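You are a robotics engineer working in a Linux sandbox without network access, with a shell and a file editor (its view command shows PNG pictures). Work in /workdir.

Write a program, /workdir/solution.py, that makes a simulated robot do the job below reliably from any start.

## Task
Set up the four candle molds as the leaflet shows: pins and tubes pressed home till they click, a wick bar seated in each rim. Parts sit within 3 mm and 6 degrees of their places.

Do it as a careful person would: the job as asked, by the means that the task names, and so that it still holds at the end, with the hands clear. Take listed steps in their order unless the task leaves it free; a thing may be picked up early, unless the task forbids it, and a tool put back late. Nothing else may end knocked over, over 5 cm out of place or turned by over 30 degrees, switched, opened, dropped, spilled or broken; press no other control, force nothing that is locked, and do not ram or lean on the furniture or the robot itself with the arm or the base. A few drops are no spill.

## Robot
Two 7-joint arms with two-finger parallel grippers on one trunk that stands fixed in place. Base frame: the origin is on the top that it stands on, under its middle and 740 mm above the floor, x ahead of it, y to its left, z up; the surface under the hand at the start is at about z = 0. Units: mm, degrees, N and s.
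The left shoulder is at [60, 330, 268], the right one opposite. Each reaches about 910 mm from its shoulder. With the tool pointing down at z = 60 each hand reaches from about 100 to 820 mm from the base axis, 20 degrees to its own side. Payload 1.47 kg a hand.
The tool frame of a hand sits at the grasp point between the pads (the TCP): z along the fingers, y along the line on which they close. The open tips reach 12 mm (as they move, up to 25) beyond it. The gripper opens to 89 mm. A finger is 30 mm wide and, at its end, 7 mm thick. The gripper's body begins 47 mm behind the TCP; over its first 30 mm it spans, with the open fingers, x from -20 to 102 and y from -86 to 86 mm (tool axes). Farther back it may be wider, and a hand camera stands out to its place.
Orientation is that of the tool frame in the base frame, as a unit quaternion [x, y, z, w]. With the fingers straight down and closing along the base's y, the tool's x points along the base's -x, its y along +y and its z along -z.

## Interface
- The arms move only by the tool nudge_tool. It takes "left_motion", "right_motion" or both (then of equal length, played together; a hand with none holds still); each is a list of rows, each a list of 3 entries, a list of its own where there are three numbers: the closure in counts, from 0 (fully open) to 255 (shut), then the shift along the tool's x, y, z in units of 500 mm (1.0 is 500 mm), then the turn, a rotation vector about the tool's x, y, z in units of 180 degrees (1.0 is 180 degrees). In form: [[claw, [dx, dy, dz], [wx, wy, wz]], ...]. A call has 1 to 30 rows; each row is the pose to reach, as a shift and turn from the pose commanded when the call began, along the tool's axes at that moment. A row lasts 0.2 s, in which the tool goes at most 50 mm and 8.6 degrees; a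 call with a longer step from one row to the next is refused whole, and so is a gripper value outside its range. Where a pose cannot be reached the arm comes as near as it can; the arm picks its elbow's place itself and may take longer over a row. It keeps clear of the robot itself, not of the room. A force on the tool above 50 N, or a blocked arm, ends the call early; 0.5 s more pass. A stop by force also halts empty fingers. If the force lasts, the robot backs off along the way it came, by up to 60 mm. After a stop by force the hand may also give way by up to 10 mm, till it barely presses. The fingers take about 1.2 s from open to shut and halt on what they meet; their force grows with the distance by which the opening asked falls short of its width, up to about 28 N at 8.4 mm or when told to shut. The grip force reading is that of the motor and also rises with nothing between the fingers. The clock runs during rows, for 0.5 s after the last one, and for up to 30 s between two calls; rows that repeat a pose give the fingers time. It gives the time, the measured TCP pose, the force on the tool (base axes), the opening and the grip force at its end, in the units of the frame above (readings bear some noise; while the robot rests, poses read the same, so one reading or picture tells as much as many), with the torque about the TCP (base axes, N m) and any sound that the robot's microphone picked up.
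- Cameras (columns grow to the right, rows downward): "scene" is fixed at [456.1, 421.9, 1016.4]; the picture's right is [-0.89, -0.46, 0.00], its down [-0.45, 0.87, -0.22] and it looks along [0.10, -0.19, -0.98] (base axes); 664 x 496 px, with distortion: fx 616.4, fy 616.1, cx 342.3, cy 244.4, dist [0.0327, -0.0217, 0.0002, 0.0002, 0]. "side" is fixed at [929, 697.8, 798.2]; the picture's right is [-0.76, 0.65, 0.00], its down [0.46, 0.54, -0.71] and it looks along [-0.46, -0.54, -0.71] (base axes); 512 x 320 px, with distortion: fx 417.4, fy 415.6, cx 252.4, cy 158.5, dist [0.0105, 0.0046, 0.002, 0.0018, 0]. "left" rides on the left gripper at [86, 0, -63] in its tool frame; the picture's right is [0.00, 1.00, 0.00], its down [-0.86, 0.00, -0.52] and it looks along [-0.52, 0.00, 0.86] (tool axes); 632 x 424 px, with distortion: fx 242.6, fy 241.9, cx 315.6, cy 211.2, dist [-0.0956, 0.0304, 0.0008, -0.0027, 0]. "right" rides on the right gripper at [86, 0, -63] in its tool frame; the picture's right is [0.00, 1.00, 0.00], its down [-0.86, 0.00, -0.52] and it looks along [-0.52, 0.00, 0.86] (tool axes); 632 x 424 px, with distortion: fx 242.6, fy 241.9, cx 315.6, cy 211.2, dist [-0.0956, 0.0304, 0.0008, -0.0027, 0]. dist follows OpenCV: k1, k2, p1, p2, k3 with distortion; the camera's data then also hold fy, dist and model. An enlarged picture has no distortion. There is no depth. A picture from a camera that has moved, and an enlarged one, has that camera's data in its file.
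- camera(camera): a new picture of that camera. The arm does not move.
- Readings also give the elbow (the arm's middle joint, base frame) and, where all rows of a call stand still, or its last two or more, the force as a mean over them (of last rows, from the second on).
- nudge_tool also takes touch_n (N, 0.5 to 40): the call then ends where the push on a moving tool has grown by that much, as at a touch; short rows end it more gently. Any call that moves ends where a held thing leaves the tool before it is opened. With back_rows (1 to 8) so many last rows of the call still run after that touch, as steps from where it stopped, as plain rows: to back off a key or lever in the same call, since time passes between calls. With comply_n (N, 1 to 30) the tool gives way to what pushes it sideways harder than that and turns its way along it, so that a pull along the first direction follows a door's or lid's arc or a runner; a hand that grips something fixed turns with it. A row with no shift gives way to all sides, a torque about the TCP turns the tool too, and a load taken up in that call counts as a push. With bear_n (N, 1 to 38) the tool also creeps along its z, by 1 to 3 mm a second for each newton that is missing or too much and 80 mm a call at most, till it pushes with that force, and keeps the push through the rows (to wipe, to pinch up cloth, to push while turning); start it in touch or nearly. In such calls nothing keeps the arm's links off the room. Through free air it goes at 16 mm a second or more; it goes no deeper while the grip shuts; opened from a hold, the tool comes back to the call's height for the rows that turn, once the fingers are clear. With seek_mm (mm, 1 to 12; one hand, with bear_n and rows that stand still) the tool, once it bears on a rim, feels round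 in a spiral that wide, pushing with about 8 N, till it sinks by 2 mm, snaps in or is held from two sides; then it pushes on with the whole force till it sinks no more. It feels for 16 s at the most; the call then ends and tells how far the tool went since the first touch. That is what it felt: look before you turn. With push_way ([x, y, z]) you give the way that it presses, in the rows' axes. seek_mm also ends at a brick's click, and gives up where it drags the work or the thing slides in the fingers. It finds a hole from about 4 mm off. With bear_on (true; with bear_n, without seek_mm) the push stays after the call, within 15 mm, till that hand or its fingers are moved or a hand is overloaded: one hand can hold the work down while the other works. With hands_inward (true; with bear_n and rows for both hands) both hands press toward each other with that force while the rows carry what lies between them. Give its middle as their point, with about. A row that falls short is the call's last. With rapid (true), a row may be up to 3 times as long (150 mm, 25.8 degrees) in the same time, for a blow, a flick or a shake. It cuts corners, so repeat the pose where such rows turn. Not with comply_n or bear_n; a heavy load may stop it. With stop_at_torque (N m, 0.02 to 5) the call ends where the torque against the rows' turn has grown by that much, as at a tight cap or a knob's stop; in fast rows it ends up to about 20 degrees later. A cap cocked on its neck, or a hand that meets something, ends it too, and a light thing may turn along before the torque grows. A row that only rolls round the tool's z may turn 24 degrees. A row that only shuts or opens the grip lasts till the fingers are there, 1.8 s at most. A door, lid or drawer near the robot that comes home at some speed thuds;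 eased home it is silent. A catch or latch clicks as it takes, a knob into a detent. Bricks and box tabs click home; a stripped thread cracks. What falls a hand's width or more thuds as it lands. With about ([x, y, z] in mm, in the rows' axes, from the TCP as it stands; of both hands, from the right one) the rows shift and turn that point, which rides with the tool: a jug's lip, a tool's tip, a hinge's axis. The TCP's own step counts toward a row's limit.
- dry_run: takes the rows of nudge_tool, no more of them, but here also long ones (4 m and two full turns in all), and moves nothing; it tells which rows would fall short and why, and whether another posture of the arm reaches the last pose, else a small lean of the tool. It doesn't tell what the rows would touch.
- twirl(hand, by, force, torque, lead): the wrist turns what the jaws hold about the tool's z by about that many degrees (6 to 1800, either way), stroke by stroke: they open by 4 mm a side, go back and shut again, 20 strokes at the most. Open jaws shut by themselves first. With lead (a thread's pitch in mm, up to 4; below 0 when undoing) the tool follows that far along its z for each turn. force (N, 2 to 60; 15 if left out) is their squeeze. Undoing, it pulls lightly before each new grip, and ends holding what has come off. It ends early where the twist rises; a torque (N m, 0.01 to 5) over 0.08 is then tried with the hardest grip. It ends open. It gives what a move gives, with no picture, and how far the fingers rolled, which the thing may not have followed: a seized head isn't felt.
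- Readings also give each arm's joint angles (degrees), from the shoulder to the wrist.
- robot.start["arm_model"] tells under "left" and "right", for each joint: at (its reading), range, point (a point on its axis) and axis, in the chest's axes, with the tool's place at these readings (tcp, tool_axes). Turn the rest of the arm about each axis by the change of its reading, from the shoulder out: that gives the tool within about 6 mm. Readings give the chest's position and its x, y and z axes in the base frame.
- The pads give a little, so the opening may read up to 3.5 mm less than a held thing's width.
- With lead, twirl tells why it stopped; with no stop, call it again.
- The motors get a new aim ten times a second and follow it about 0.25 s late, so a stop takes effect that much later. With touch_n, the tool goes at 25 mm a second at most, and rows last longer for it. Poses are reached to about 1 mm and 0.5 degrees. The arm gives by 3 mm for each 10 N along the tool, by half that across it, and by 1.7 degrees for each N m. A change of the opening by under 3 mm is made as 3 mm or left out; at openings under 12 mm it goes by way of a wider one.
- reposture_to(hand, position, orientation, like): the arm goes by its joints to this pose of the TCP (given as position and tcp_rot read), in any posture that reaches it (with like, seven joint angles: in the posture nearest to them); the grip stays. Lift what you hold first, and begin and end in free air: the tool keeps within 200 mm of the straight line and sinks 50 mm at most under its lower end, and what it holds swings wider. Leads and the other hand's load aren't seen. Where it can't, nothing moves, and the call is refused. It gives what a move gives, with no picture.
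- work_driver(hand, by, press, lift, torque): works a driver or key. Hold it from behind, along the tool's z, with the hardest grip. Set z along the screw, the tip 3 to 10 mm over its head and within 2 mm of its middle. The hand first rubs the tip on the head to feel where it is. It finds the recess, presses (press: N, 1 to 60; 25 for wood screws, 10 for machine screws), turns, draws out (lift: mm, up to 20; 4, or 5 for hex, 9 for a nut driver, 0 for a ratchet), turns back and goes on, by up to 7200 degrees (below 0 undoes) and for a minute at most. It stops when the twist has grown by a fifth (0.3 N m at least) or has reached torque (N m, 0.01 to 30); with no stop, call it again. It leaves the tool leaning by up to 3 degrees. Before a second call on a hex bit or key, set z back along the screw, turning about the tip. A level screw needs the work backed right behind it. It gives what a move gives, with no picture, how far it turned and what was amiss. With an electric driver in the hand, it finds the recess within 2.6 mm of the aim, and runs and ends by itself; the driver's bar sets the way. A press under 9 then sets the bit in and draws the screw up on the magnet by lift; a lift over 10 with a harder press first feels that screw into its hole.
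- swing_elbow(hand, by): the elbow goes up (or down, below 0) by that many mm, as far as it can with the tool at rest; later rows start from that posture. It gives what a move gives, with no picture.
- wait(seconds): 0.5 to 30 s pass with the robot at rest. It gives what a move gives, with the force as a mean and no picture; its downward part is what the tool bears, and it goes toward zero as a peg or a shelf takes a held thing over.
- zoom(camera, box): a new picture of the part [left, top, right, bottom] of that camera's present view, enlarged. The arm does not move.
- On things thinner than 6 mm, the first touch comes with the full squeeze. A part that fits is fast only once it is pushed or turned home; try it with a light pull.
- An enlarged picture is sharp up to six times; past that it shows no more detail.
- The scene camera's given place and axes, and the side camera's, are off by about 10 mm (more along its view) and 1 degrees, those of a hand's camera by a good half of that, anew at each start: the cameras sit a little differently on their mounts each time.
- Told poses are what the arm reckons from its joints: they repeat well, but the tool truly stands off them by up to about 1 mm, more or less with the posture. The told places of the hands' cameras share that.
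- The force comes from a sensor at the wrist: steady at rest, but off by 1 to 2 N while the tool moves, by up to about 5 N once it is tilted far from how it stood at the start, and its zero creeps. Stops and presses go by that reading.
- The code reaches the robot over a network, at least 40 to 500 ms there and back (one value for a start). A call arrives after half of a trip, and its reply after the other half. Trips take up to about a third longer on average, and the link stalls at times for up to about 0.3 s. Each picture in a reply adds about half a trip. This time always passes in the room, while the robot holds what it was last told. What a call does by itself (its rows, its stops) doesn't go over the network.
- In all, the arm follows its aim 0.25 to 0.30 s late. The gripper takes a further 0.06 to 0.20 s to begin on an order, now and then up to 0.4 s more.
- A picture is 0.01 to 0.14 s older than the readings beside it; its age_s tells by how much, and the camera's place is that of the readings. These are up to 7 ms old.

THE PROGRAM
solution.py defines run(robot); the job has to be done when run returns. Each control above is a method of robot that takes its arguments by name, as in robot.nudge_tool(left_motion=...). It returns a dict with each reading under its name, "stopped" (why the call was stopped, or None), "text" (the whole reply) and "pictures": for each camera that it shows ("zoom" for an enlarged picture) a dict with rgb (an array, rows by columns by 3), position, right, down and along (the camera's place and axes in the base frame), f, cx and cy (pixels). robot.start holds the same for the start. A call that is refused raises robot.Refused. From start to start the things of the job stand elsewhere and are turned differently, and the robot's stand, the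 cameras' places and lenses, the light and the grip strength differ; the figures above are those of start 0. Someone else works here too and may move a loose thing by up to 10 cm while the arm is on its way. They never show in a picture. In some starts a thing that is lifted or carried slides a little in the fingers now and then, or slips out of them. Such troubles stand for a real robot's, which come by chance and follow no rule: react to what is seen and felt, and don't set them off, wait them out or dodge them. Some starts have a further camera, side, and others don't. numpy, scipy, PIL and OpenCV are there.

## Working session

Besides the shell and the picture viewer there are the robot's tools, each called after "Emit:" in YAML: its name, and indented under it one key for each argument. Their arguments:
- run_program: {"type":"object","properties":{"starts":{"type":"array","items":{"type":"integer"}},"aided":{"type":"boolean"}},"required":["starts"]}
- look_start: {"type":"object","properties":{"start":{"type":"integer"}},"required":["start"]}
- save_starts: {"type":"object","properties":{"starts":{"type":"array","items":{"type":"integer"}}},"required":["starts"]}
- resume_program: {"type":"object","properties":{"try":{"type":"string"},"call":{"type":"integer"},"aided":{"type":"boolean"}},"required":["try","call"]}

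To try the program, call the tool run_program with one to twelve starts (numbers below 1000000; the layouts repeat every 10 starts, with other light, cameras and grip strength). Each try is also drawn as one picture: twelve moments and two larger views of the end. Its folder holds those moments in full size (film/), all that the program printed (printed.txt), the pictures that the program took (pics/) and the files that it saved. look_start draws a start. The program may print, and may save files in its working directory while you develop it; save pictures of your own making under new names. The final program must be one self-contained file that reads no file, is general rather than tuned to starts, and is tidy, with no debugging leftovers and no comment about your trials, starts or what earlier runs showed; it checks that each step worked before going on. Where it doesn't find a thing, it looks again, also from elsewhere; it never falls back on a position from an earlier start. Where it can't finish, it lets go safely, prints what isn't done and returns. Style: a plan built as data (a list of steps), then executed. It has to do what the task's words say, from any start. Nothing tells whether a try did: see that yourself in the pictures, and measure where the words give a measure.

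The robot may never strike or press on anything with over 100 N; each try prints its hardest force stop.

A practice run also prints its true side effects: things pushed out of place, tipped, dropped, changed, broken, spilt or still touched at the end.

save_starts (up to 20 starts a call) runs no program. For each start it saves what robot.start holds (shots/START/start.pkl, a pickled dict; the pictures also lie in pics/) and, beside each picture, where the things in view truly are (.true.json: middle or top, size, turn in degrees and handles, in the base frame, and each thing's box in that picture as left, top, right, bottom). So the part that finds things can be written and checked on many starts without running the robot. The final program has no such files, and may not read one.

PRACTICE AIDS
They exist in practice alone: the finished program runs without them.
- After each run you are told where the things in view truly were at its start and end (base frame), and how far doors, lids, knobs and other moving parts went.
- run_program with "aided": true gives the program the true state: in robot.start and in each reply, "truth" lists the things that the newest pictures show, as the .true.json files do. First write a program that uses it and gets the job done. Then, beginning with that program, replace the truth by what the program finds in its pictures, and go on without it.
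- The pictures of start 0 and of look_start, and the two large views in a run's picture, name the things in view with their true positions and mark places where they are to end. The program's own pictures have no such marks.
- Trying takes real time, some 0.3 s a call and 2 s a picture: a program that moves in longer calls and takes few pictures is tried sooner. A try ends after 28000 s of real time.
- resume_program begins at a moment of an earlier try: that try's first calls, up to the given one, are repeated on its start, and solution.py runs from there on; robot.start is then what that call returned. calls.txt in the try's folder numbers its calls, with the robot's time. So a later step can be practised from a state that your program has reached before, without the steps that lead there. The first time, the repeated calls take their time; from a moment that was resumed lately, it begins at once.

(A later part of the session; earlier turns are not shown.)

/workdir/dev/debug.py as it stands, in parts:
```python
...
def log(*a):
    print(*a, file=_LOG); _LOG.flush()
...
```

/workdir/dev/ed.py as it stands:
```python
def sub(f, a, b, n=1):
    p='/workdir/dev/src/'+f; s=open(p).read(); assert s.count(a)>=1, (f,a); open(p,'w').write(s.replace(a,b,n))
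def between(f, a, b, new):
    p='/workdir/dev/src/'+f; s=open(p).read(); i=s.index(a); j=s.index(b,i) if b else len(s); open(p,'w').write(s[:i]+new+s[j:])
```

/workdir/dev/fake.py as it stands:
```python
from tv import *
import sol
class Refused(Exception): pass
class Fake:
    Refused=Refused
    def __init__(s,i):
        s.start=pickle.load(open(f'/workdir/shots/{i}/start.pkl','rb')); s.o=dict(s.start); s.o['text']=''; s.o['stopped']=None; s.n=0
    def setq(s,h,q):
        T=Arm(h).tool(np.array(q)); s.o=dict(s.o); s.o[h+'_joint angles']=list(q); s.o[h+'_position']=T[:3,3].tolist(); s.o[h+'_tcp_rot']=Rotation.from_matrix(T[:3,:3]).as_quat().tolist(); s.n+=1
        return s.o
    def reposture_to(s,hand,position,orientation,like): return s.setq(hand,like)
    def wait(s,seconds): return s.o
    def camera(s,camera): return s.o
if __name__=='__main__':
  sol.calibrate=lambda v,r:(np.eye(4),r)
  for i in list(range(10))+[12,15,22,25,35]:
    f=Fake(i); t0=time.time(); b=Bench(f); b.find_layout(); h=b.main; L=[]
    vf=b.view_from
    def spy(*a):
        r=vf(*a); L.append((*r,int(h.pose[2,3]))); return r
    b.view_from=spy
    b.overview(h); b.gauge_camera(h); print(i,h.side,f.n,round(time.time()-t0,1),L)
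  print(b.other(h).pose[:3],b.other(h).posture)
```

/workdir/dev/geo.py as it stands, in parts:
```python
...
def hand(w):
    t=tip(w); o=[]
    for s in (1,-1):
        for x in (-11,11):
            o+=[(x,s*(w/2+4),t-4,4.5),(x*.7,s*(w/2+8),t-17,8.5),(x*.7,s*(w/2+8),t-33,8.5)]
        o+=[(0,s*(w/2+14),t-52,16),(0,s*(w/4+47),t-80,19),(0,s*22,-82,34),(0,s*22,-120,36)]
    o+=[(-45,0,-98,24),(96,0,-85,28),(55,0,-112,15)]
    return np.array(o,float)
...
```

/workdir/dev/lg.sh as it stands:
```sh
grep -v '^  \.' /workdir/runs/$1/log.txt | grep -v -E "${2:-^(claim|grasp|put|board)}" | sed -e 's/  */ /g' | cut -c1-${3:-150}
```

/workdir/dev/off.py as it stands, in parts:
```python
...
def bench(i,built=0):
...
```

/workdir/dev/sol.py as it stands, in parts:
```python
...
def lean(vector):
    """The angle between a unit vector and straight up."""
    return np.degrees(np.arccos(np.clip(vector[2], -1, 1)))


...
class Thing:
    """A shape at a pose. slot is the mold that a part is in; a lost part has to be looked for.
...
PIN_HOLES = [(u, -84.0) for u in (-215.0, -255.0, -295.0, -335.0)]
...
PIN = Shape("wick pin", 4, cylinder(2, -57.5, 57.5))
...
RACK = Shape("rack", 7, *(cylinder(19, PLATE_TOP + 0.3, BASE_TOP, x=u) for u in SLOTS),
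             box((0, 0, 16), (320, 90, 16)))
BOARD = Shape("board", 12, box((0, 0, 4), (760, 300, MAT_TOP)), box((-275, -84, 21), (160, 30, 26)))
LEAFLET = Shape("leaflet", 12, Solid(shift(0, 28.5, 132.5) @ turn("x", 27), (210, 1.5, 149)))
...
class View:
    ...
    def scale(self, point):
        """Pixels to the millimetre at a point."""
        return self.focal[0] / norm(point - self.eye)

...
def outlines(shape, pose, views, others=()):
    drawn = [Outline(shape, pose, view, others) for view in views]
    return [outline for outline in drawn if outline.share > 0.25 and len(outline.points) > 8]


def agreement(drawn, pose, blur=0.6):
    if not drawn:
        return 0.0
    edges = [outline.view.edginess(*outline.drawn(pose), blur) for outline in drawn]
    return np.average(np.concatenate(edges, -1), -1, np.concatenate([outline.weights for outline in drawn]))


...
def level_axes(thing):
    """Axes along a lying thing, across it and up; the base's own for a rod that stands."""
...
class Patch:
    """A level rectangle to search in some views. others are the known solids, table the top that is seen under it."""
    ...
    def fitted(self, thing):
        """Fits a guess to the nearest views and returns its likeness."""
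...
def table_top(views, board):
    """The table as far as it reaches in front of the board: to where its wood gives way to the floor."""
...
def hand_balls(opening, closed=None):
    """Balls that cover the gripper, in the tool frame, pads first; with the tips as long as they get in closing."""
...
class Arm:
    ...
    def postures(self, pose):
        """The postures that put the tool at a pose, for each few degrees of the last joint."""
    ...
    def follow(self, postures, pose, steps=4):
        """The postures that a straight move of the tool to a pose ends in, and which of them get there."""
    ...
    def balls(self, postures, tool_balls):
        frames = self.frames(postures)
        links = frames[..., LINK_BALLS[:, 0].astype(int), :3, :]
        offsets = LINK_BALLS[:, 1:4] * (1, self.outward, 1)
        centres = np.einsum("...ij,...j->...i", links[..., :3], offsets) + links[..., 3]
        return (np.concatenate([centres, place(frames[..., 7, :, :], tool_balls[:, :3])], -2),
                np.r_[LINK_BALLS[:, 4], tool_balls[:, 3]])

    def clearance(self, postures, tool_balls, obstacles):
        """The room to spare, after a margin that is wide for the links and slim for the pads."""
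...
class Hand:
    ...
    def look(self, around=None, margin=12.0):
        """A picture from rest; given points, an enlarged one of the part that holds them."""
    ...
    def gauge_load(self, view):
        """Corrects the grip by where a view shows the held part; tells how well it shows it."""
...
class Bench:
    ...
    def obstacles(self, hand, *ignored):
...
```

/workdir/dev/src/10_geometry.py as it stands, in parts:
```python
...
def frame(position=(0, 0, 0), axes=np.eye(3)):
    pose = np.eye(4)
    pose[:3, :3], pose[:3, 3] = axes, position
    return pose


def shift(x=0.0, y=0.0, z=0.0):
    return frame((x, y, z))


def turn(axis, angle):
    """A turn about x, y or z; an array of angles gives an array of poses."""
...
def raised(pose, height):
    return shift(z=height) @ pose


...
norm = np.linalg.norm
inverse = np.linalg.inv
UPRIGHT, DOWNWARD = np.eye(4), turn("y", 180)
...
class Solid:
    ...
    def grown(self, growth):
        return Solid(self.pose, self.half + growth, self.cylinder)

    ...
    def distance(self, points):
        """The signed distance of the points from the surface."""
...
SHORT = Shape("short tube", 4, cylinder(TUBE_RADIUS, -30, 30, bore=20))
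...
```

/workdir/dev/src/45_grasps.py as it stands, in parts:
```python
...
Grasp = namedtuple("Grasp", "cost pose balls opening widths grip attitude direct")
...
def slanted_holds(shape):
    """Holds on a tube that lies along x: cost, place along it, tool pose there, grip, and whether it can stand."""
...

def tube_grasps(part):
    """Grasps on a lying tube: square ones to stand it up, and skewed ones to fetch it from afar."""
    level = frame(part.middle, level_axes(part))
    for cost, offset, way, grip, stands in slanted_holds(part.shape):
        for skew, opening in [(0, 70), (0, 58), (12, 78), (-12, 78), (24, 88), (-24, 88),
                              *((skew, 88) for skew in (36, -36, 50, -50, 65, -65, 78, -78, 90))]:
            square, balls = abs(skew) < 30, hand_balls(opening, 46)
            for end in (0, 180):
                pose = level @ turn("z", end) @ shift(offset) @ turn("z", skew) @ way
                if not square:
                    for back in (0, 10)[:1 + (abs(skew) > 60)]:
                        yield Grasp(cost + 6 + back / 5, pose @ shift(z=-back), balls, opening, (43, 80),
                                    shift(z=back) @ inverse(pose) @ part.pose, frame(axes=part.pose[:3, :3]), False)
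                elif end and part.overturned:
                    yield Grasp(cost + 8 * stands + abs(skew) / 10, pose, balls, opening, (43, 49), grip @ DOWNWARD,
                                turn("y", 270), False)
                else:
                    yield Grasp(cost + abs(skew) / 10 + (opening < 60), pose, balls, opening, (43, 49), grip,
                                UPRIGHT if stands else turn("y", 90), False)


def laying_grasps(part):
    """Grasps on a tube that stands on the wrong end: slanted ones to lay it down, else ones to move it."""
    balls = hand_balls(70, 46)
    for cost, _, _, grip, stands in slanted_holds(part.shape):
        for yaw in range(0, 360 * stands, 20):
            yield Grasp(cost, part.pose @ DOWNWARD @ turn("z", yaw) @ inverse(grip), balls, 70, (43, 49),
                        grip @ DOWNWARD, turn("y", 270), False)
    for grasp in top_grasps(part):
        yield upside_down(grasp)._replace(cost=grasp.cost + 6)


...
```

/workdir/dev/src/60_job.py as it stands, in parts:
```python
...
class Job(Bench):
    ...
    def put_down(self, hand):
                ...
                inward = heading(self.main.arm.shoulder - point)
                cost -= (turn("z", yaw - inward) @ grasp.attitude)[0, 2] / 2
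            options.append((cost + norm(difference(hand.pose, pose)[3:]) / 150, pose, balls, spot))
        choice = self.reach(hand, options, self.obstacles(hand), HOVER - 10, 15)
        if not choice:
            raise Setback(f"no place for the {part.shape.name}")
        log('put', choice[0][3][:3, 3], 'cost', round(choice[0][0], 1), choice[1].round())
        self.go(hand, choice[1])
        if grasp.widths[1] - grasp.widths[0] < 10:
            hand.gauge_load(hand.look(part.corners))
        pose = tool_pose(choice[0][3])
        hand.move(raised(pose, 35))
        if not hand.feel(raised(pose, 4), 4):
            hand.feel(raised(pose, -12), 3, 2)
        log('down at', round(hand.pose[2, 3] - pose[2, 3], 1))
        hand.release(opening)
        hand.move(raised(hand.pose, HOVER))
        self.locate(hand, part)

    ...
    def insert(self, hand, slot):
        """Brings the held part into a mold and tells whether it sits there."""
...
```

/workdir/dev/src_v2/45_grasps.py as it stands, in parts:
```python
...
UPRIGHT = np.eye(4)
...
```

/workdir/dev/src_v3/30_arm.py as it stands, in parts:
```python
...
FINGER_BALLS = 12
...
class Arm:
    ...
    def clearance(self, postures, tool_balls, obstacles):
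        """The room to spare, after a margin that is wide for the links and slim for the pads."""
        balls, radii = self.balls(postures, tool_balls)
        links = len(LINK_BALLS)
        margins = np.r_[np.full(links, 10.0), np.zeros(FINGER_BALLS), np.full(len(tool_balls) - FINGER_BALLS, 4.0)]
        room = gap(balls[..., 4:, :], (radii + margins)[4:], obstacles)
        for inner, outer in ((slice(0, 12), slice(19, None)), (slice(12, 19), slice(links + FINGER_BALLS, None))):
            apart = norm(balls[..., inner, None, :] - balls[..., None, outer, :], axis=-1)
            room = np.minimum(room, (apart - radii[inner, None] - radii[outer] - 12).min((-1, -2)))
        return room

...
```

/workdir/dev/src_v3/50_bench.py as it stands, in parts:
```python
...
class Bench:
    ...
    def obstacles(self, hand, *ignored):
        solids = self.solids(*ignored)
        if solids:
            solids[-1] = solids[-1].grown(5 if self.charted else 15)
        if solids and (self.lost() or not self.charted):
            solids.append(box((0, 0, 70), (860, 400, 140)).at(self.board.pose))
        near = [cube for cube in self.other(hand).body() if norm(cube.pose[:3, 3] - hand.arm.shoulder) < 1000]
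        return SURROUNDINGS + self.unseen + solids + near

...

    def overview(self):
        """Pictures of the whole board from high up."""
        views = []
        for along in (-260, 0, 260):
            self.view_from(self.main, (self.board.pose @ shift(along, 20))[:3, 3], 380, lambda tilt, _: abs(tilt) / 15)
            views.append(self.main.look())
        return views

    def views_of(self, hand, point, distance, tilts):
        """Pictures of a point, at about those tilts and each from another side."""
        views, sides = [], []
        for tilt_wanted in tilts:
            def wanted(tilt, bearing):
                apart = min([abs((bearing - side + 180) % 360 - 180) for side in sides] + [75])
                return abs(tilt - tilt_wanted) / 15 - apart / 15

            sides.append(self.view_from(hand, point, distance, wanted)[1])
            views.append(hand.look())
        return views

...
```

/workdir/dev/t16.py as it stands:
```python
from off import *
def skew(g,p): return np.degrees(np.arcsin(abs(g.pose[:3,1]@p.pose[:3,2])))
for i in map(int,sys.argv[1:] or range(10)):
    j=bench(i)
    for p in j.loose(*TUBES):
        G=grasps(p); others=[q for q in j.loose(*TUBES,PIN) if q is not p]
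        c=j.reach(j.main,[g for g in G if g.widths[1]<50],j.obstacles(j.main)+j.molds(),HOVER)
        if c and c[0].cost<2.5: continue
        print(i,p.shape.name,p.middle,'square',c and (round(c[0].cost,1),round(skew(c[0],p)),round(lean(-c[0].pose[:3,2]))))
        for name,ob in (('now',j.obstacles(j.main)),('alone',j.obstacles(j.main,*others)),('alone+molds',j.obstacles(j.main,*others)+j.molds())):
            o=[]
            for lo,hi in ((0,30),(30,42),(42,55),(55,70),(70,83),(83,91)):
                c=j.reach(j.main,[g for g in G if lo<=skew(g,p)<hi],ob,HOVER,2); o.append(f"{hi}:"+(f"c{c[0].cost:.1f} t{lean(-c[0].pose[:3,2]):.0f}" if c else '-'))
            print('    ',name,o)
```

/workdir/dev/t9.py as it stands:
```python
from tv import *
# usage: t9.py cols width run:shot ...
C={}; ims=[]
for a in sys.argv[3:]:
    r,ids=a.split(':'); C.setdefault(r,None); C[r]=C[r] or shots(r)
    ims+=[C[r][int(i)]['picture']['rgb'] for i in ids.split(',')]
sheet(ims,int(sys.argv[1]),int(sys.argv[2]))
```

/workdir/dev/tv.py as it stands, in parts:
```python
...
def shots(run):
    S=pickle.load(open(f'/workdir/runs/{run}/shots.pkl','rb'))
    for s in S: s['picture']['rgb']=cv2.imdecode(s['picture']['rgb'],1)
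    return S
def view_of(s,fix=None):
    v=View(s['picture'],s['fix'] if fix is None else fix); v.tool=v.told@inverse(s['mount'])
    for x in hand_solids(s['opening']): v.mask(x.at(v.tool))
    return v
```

```bash
cd /workdir/dev; cat > t13.py <<'E'
from off import *
j=bench(5,0); h=j.main
p=min(j.parts,key=lambda p:norm(p.middle-(915,-365,31))); q=min(j.parts,key=lambda p:norm(p.middle-(857,-451,31)))
ob=j.obstacles(h,q,p)
level=frame(p.middle,level_axes(p)); B=hand_balls(82,60)
for skew in (90,82):
  for tilt,flip in ((48,0),(52,0),(56,0),(60,0),(64,0),(68,0)):
    for back in (8,13,18):
        pose=level@turn('z',skew)@turn('y',tilt)@DOWNWARD@turn('z',flip)@shift(z=-back)
        Q=h.arm.postures(pose)
        if not len(Q): continue
        room=h.arm.clearance(Q,B,ob); k=room.argmax(); b,r=h.arm.balls(Q[k],B)
        D=np.array([s.distance(b)-r for s in ob]); D[:,:4]=99; D[:,26:38]+=10; D[:,38:]+=6; o,bi=np.unravel_index(D.argmin(),D.shape)
        Q2,ok=h.arm.follow(Q[[k]],raised(pose,55),4)
        print(skew,tilt,back,len(Q),'room',room[k].round(1),Q[k].round(),'ball',bi,b[bi],'ob',o,ob[o].half,'up',ok,h.arm.clearance(Q2,B,ob))
E
python t13.py
```

```text
90 48 8 56 room -20.2 [ 21.  98. -85.  46. 130.  46. -54.] ball 8 [ 190.3 -268.7  248.2] ob 24 [215.    6.5 154. ] up [ True] [-13.]
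90 48 13 60 room -15.6 [ 23.  99. -89.  49. 133.  48. -54.] ball 8 [ 187.8 -264.6  245. ] ob 24 [215.    6.5 154. ] up [ True] [-9.7]
90 48 18 61 room -12.7 [ 24.  96. -83.  51. 129.  47. -57.] ball 8 [ 187.5 -261.8  253.6] ob 24 [215.    6.5 154. ] up [ True] [-6.5]
90 52 8 64 room -15.0 [ 23.  98. -84.  49. 136.  44. -60.] ball 8 [ 187.8 -264.   247.3] ob 24 [215.    6.5 154. ] up [ True] [-7.5]
90 52 13 71 room -10.6 [ 25.  99. -86.  52. 139.  46. -60.] ball 8 [ 185.4 -260.2  245.2] ob 24 [215.    6.5 154. ] up [ True] [-4.2]
90 52 18 78 room -7.3 [ 27. 100. -88.  55. 140.  47. -60.] ball 9 [ 231.7 -243.8  234.8] ob 24 [215.    6.5 154. ] up [ True] [-1.3]
90 56 8 85 room -11.2 [ 25.  99. -83.  51. 143.  42. -66.] ball 8 [ 185.8 -260.6  246.1] ob 24 [215.    6.5 154. ] up [ True] [-3.5]
90 56 13 89 room -6.9 [ 27.  99. -84.  54. 145.  44. -66.] ball 8 [ 183.5 -257.   244.7] ob 24 [215.    6.5 154. ] up [ True] [-0.1]
90 56 18 97 room -3.3 [ 28. 100. -86.  57. 146.  45. -66.] ball 9 [ 229.5 -239.4  235. ] ob 24 [215.    6.5 154. ] up [ True] [2.9]
90 60 8 107 room -8.3 [ 26.  99. -82.  53. 150.  40. -72.] ball 8 [ 184.2 -258.2  244.5] ob 24 [215.    6.5 154. ] up [ True] [-0.4]
90 60 13 113 room -4.3 [ 28. 100. -83.  56. 151.  42. -72.] ball 9 [ 230.2 -240.7  235.2] ob 24 [215.    6.5 154. ] up [ True] [2.9]
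90 60 18 123 room -0.6 [ 29. 100. -84.  59. 152.  43. -72.] ball 9 [ 227.6 -236.3  234.2] ob 24 [215.    6.5 154. ] up [ True] [6.]
90 64 8 133 room -7.8 [ 27. 100. -82.  54. 158.  39. -78.] ball 20 [ 648.2 -352.8   80.1] ob 7 [19.  19.   5.8] up [ True] [2.]
90 64 13 146 room -3.7 [ 28.  98. -78.  57. 156.  40. -81.] ball 8 [ 182.4 -253.9  249. ] ob 24 [215.    6.5 154. ] up [ True] [4.4]
90 64 18 158 room -0.4 [ 29.  98. -78.  60. 157.  41. -81.] ball 20 [ 640.2 -350.7   87.6] ob 7 [19.  19.   5.8] up [ True] [7.6]
90 68 8 150 room -10.0 [ 25.  94. -69.  54. 159.  36. -93.] ball 8 [ 186.8 -259.5  259. ] ob 24 [215.    6.5 154. ] up [ True] [-0.2]
90 68 13 171 room -6.9 [ 27.  93. -69.  57. 160.  38. -93.] ball 20 [ 644.8 -337.3   81.1] ob 7 [19.  19.   5.8] up [ True] [3.3]
90 68 18 197 room -4.1 [ 27.  91. -66.  59. 158.  38. -96.] ball 8 [ 184.4 -254.9  266.5] ob 24 [215.    6.5 154. ] up [ True] [4.7]
82 48 8 55 room -15.3 [ 24. 100. -89.  47. 127.  41. -42.] ball 9 [ 235.6 -252.5  233.5] ob 24 [215.    6.5 154. ] up [ True] [-6.7]
82 48 13 57 room -10.5 [ 25.  97. -83.  49. 123.  40. -45.] ball 8 [ 186.  -259.8  250.2] ob 24 [215.    6.5 154. ] up [ True] [-3.4]
82 48 18 59 room -5.9 [ 27.  98. -87.  52. 127.  43. -45.] ball 8 [ 183.2 -256.   246.6] ob 24 [215.    6.5 154. ] up [ True] [-0.]
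82 52 8 65 room -10.6 [ 26. 100. -86.  49. 132.  38. -48.] ball 9 [ 232.9 -246.8  233.1] ob 24 [215.    6.5 154. ] up [ True] [-1.6]
82 52 13 71 room -6.0 [ 27.  98. -81.  52. 129.  37. -51.] ball 8 [ 183.6 -255.9  248.9] ob 24 [215.    6.5 154. ] up [ True] [1.5]
82 52 18 79 room -1.5 [ 29.  99. -84.  55. 132.  39. -51.] ball 8 [ 180.9 -252.2  246.4] ob 24 [215.    6.5 154. ] up [ True] [5.]
82 56 8 89 room -7.6 [ 26.  98. -79.  50. 134.  32. -57.] ball 8 [ 184.4 -257.3  248.5] ob 24 [215.    6.5 154. ] up [ True] [1.3]
82 56 13 97 room -2.6 [ 28.  99. -81.  53. 137.  34. -57.] ball 8 [ 181.5 -253.2  246.4] ob 24 [215.    6.5 154. ] up [ True] [5.2]
82 56 18 110 room 1.8 [ 30.  99. -83.  56. 139.  36. -57.] ball 8 [ 178.8 -249.6  244.7] ob 24 [215.    6.5 154. ] up [ True] [8.7]
82 60 8 124 room -4.9 [ 27.  99. -80.  51. 144.  30. -63.] ball 8 [ 182.3 -255.2  244.1] ob 24 [215.    6.5 154. ] up [ True] [4.2]
82 60 13 138 room -0.1 [ 29. 100. -82.  54. 146.  32. -63.] ball 9 [ 227.3 -235.8  234.1] ob 24 [215.    6.5 154. ] up [ True] [8.]
82 60 18 155 room 3.1 [ 31. 100. -83.  57. 147.  34. -63.] ball 20 [ 642.1 -336.5   91.1] ob 7 [19.  19.   5.8] up [ True] [11.6]
82 64 8 175 room -8.1 [ 26.  95. -69.  49. 148.  25. -78.] ball 8 [ 185.5 -257.7  255.9] ob 24 [215.    6.5 154. ] up [ True] [2.3]
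82 64 13 204 room -3.3 [ 28.  95. -71.  53. 150.  27. -78.] ball 20 [ 648.1 -316.    82.3] ob 7 [19.  19.   5.8] up [ True] [6.6]
82 64 18 237 room -0.0 [ 29.  93. -69.  56. 150.  27. -81.] ball 8 [ 181.8 -251.   261.3] ob 24 [215.    6.5 154. ] up [ True] [8.8]
82 68 8 215 room -7.4 [ 26.  96. -70.  50. 159.  24. -87.] ball 20 [ 653.2 -305.6   71.8] ob 7 [19.  19.   5.8] up [ True] [3.5]
82 68 13 251 room -5.1 [ 28.  93. -68.  53. 159.  25. -90.] ball 46 [ 795.4 -371.3   30.9] ob 3 [380. 150.   4.] up [ True] [5.9]
82 68 18 292 room -3.3 [ 29.  93. -69.  56. 160.  27. -90.] ball 46 [ 790.8 -371.5   32.7] ob 3 [380. 150.   4.] up [ True] [9.8]
```

```bash
cd /workdir/dev; sh lg.sh 026_start35 'zzz' 130 | head -22 | tail -12; sh lg.sh 026_start30 'zzz' 130 | sed -n '/wick bar., (3/,$p' | grep -A1 -E '^(locate|in hand|mold|lowered)' | grep -v -E '^(--|grasp|check|fill)' | cut -c1-140
```

```text
claim wick bar [605.3 -55. 14. ] y100.4 t5.8 T[605.0, -55.0, 15.0] y-80.0 t0 0.8
claim wick bar [451. 98.3 7.5] y119.6 t6.6 T[451.0, 98.0, 9.0] y120.0 t7 0.77
claim wick bar [ 281.2 -111.3 13.6] y67.9 t5.6 T[283.0, -112.0, 15.0] y-113.0 t0 0.76
board [ 637. -281.2 -0.2] y-45.0 t0.0 T[638.0, -282.0, 17.0] y135.0 t0 rack [ 601.9 -317.2 -0.2] y-45.1 t0.0 T[602.0, -317.0, 22.0
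=== STEP search [] 0 call 46
claim wick pin [ 472.2 -201.2 59.2] y-40.9 t88.1 T[427.0, -189.0, 66.0] y135.0 t1 0.32
claim wick pin [ 485.8 -203.2 65.8] y-48.0 t98.9 T[427.0, -189.0, 66.0] y135.0 t1 0.31
claim wick pin [ 342.7 -103.4 65.2] y36.7 t1.0 T[342.0, -104.0, 66.0] y135.0 t1 0.75
=== STEP clear [] 0 call 81
cornered ['short tube [ 914. -365.5 31.3] y99.8 t91.6 T[915.0, -365.0, 31.0] y-169.0 t90']
grasp short tube [ 914. -365.5 31.3] y99.8 t91.6 T[915.0, -365.0, 31.0] y-169.0 t90 cost 9.2 tilt 54 open 88 (43, 80) False [ 32. 
locate short tube [ 914.3 -365.5 30.5] y101.2 t91.8 T[915.0, -365.0, 31.0] y-169.0 t90 0.85 moved [ 0.3 -0. -0.8]
locate wick bar [351. 256.7 15.2] y41.4 t0.4 T[351.0, 257.0, 15.0] y41.0 t0 0.95 moved [ 0.2 -0.5 0.4]
in hand [[-0.4 -0. 0.6]
 [ 0. -0.4 0. ]] 0.87
mold [ 0.2 -0.2 0.1] 0.55
lowered 0 0 0.3 above floor inf torque [-0.02, 0.03, -0.01]
locate wick bar [410.4 373.3 9. ] y164.8 t90.2 T[410.0, 373.0, 9.0] y-16.0 t90 0.91 moved [ 0.3 -0.1 0.4]
in hand [[-1.4 0.2 1.9]
 [ 0.3 5.5 -0. ]] 0.94
locate wick bar [515.3 252.6 13.8] y79.8 t8.3 T[517.0, 253.0, 15.0] y-100.0 t0 0.97 moved [-3.3 0.4 -1.3]
locate wick bar [516.9 253. 15.6] y79.6 t1.0 T[517.0, 253.0, 15.0] y-100.0 t0 0.94 moved [1.6 0.4 1.7]
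in hand [[-0.9 -0.1 1.2]
 [-0.1 -0.7 0.1]] 0.84
mold [ 0.4 -0. 0.1] 0.57
lowered 0 0 0.3 above floor inf torque [-0.02, 0.03, 0.0]
locate wick bar [282.8 154.7 15. ] y25.6 t0.2 T[283.0, 155.0, 15.0] y-155.0 t0 0.92 moved [-0.4 -0.6 -0.7]
in hand [[-1. -0.2 0.9]
 [ 0.2 -0.1 0.4]] 0.78
locate wick bar [430.3 251.4 14.8] y20.4 t0.3 T[431.0, 252.0, 15.0] y-160.0 t0 0.95 moved [ 1.1 -0.5 0.2]
locate wick bar [430.8 252. 15.2] y20.4 t0.7 T[431.0, 252.0, 15.0] y-160.0 t0 0.96 moved [0.5 0.6 0.4]
in hand [[-0.6 -0.2 0.9]
 [-0. -0.4 0. ]] 0.83
mold [ 0.4 -0.1 0.1] 0.55
lowered 0 0 24.8 above floor inf torque [-0.04, 0.01, -0.01]
lowered 1 0 26.8 above floor inf torque [-0.04, 0.0, -0.01]
lowered -1 0 0.0 above floor inf torque [-0.03, 0.03, 0.0]
locate wick bar [247.2 325.5 13.8] y55.2 t0.3 T[247.0, 325.0, 15.0] y56.0 t0 0.96 moved [ 0.8 0.4 -0.8]
in hand [[-0.7 -0.1 -0.4]
 [-0. 0.5 0.3]] 0.84
mold [0.1 0.2 0.1] 0.58
lowered 0 0 38.6 above floor inf torque [-0.06, -0.03, -0.02]
lowered 1 0 55.6 above floor inf torque [-0.03, -0.03, -0.01]
lowered -1 0 -0.2 above floor inf torque [-0.05, 0.03, -0.01]
```

```bash
cd /workdir/dev; cat >> tv.py <<'E'
import re
def layout_of(run):
    l=[x for x in open(f'/workdir/runs/{run}/log.txt') if x.startswith('board')][0]
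    return [Thing(s,shift(*map(float,m[0].split()))@turn('z',float(m[1]))) for s,m in zip((BOARD,RACK,LEAFLET),re.findall(r'(?:board|rack|leaflet) \[([^\]]*)\] y(\S+)',l))]
E
cat > t17.py <<'E'
from tv import *
import sol; sol.log=lambda *a:None
r=sys.argv[1]; S=shots(r); fix=S[10]['fix']; V=[view_of(s,fix) for s in S[:9]]
board,rack,leaf=layout_of(r); others=board.solids+rack.solids+leaf.solids
P=Patch(V,board.pose,(480,240),others,table_top(V,board.pose))
for u,v in PIN_HOLES:
  for rep in range(3):
    t=Thing(PIN,board.pose@shift(u,v,65.5)); near=sorted(V,key=lambda view:-view.scale(t.middle)); O=outlines(PIN,t.pose,near,others)
    sc=P.fitted(t); print(t.middle,round(lean(t.pose[:3,2]),1),round(sc,2),[(V.index(o.view),round(float(agreement([o],t.pose)),2),round(o.share,1)) for o in O])
E
python t17.py 026_start35; python t9.py 3 420 026_start35:0,1,2,3,4,5,6,7,8
```

```text
[ 425.8 -188.5   65.4] 1.0 0.79 [(4, 0.34, np.float64(0.3)), (5, 0.93, np.float64(0.4)), (6, 0.98, np.float64(0.5)), (0, 0.5, np.float64(0.7)), (1, 0.57, np.float64(0.7))]
[ 425.8 -188.5   65.4] 1.0 0.8 [(4, 0.36, np.float64(0.3)), (5, 0.93, np.float64(0.4)), (6, 0.98, np.float64(0.5)), (0, 0.5, np.float64(0.7)), (1, 0.57, np.float64(0.7))]
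[ 425.8 -188.6   65.4] 1.0 0.79 [(4, 0.34, np.float64(0.3)), (5, 0.93, np.float64(0.4)), (6, 0.98, np.float64(0.5)), (0, 0.51, np.float64(0.7)), (1, 0.57, np.float64(0.7))]
[ 397.3 -160.6   65.3] 1.1 0.75 [(0, 0.53, np.float64(0.7)), (6, 0.97, np.float64(0.3)), (1, 0.6, np.float64(0.7))]
[ 397.3 -160.6   65.3] 1.1 0.75 [(0, 0.53, np.float64(0.7)), (6, 0.97, np.float64(0.3)), (1, 0.6, np.float64(0.7))]
[ 397.3 -160.6   65.3] 1.1 0.75 [(0, 0.53, np.float64(0.7)), (6, 0.97, np.float64(0.3)), (1, 0.6, np.float64(0.7))]
[ 369.1 -131.8   65.3] 0.9 0.53 [(0, 0.41, np.float64(0.7)), (1, 0.58, np.float64(0.7))]
[ 369.1 -131.8   65.3] 0.9 0.53 [(0, 0.41, np.float64(0.7)), (1, 0.58, np.float64(0.7))]
[ 369.1 -131.8   65.3] 0.9 0.53 [(0, 0.41, np.float64(0.7)), (1, 0.58, np.float64(0.7))]
[ 340.1 -103.2   65.3] 0.9 0.61 [(0, 0.28, np.float64(0.7)), (1, 0.89, np.float64(0.5))]
[ 340.2 -103.2   65.3] 0.9 0.61 [(0, 0.28, np.float64(0.7)), (1, 0.89, np.float64(0.5))]
[ 340.2 -103.2   65.3] 0.9 0.61 [(0, 0.28, np.float64(0.7)), (1, 0.89, np.float64(0.5))]
```

View /workdir/dev/a.png

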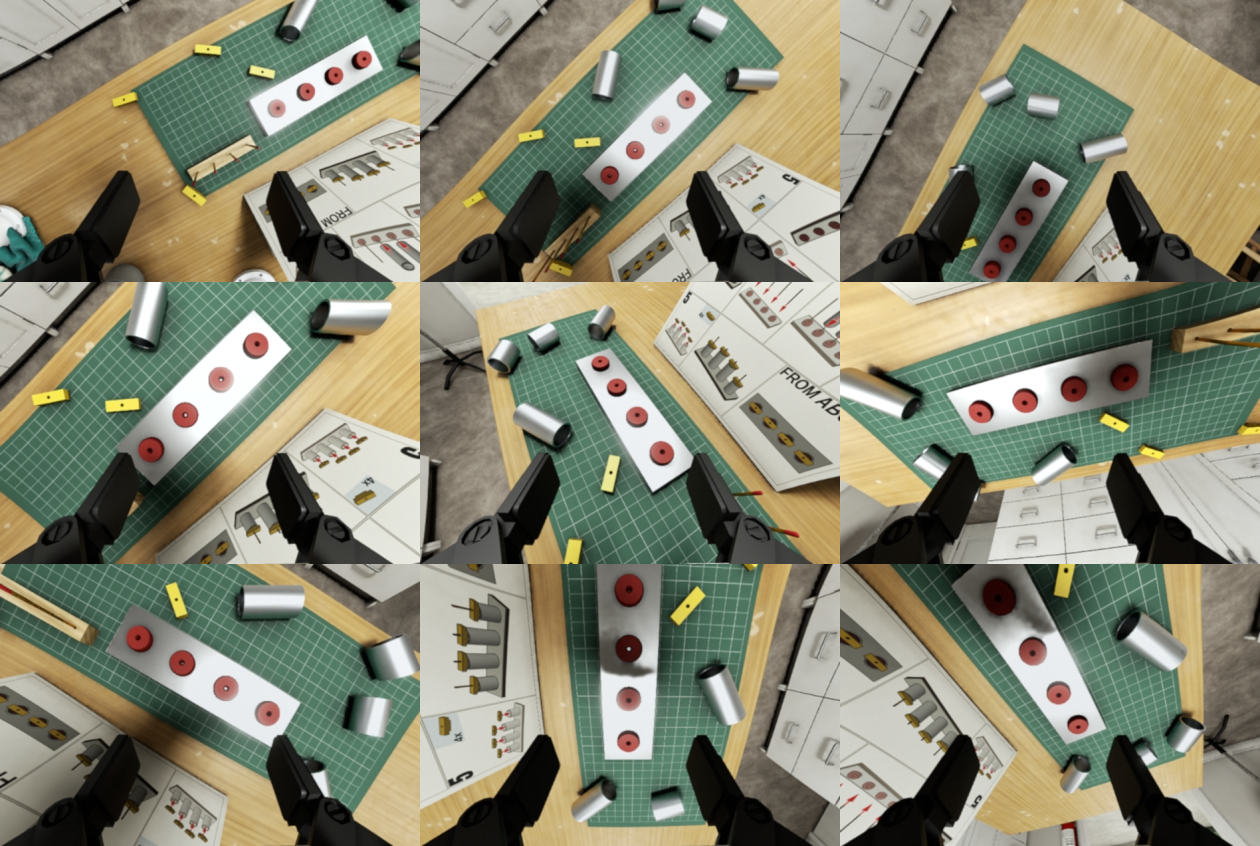

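```bash
cd /workdir/dev; cat > /tmp/p.py <<'E'
import sys; sys.path.insert(0,'/workdir/dev')
from ed import *
between('45_grasps.py','def tube_grasps(part):','def laying_grasps','''def tube_grasps(part):
    """Grasps on a lying tube: across it to stand it up, and by the ends of a short one to fetch it from afar."""
    level = frame(part.middle, level_axes(part))
    for (cost, offset, way, grip, stands), end, (skew, opening) in itertools.product(
            slanted_holds(part.shape), (0, 180),
            [(0, 70), (0, 58), (12, 78), (-12, 78), (24, 88), (-24, 88), (36, 88), (-36, 88)]):
        cost, attitude = cost + skew ** 2 / 160 + (opening < 60), UPRIGHT if stands else turn("y", 90)
        if end and part.overturned:
            cost, grip, attitude = cost + 8 * stands, grip @ DOWNWARD, turn("y", 270)
        yield Grasp(cost, level @ turn("z", end) @ shift(offset) @ turn("z", skew) @ way, hand_balls(opening, 46),
                    opening, (43, 49), grip, attitude, False)
    if part.shape is SHORT:
        for end, skew, tilt, back, opening in itertools.product(
                (90, 270), (0, 7, -7), range(-44, 69, 4), (10, 14, 18), (86, 76)):
            way = turn("y", tilt) @ DOWNWARD @ shift(z=-back)
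            yield Grasp(4 + abs(skew) / 7 + abs(tilt - 30) / 40 + (back - 10) ** 2 / 20 + (opening < 80) / 2,
                        level @ turn("z", end + skew) @ way, hand_balls(opening, 60), opening, (56, 64),
                        inverse(level @ turn("z", end) @ way) @ part.pose, frame(axes=part.pose[:3, :3]), False)


''')
sub('60_job.py','''        if grasp.widths[1] - grasp.widths[0] < 10:
            hand.gauge_load(hand.look(part.corners))
''','''        hand.gauge_load(hand.look(part.corners))
''')
sub('30_arm.py','''        """The room to spare, after a margin that is wide for the links and slim for the pads."""''','''        """The room to spare, after a margin that is widest for the forearm and none for the pads."""''')
sub('30_arm.py','''        margins = np.r_[np.full(links, 10.0), np.zeros(FINGER_BALLS), np.full(len(tool_balls) - FINGER_BALLS, 4.0)]''',
'''        margins = np.repeat([4, 10, 0, 4], [12, links - 12, FINGER_BALLS, len(tool_balls) - FINGER_BALLS])''')
sub('50_bench.py','grown(5 if self.charted else 15)','grown(4 if self.charted else 20)')
between('50_bench.py','    def overview(self):','    def views_of','''    def overview(self):
        """Pictures of the whole board from high up, and a slanting one of the pins in their block."""
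        views = []
        for u, v, distance, tilt in ((260, 20, 380, 0), (0, 20, 380, 0), (-260, 20, 380, 0), (-275, -84, 280, 35)):
            views += self.views_of(self.main, (self.board.pose @ shift(u, v))[:3, 3], distance, [tilt])
        return views

''')
E
python /tmp/p.py; sh build.sh; sed -i 's/((0,30),(30,42),(42,55),(55,70),(70,83),(83,91))/((0,15),(15,30),(30,42),(70,86),(86,91))/; s/abs(g.pose\[:3,1\]@p.pose\[:3,2\])/min(1,abs(g.pose[:3,1]@p.pose[:3,2]))/' t16.py; python t16.py
```

```text
1 tall tube [ 711. -565.   31.] square (2.9, 12, 20)
     now ['15:c2.9 t20', '30:c4.1 t44', '42:c9.1 t36', '86:-', '91:-']
     alone ['15:c2.9 t20', '30:c4.1 t44', '42:c9.1 t36', '86:-', '91:-']
     alone+molds ['15:c2.9 t20', '30:c4.1 t44', '42:c9.1 t36', '86:-', '91:-']
2 short tube [ 573. -495.   31.] square (4.6, 24, 36)
     now ['15:c3.3 t20', '30:c4.6 t36', '42:c8.4 t52', '86:c5.0 t28', '91:c4.0 t28']
     alone ['15:c1.2 t52', '30:c3.6 t52', '42:c8.1 t52', '86:c5.0 t28', '91:c4.0 t28']
     alone+molds ['15:c4.5 t25', '30:c4.6 t36', '42:c9.1 t36', '86:c5.0 t28', '91:c4.0 t28']
5 short tube [ 857. -451.   31.] square (np.float64(8.9), 36, 44)
     now ['15:-', '30:-', '42:c8.9 t44', '86:c5.0 t28', '91:c4.0 t32']
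     alone ['15:-', '30:-', '42:c8.1 t52', '86:c5.0 t28', '91:c4.0 t32']
     alone+molds ['15:-', '30:-', '42:c8.1 t52', '86:c5.0 t28', '91:c4.0 t32']
5 short tube [ 915. -365.   31.] square None
     now ['15:-', '30:-', '42:-', '86:-', '91:-']
     alone ['15:-', '30:-', '42:-', '86:c6.5 t56', '91:c8.0 t60']
     alone+molds ['15:-', '30:-', '42:-', '86:-', '91:-']
7 short tube [ 930. -372.   31.] square None
     now ['15:-', '30:-', '42:c9.7 t54', '86:c5.8 t60', '91:c8.1 t64']
     alone ['15:-', '30:-', '42:c8.4 t52', '86:c5.8 t60', '91:c8.1 t64']
     alone+molds ['15:-', '30:-', '42:c9.9 t44', '86:c5.8 t60', '91:c8.1 t64']
7 tall tube [ 761. -575.   31.] square (6.0, 0, 20)
     now ['15:c6.0 t20', '30:c5.7 t67', '42:c10.1 t20', '86:-', '91:-']
     alone ['15:c6.0 t20', '30:c5.7 t67', '42:c10.1 t20', '86:-', '91:-']
     alone+molds ['15:c6.0 t20', '30:c5.7 t67', '42:c10.1 t20', '86:-', '91:-']
8 short tube [ 742. -231.   31.] square (7.2, 0, 0)
     now ['15:c0.0 t52', '30:c3.6 t52', '42:c8.1 t52', '86:c5.0 t28', '91:c4.0 t28']
     alone ['15:c0.0 t52', '30:c3.6 t52', '42:c8.1 t52', '86:c5.0 t28', '91:c4.0 t28']
     alone+molds ['15:c7.2 t0', '30:c10.8 t0', '42:c9.9 t28', '86:c5.0 t28', '91:c4.0 t28']
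```

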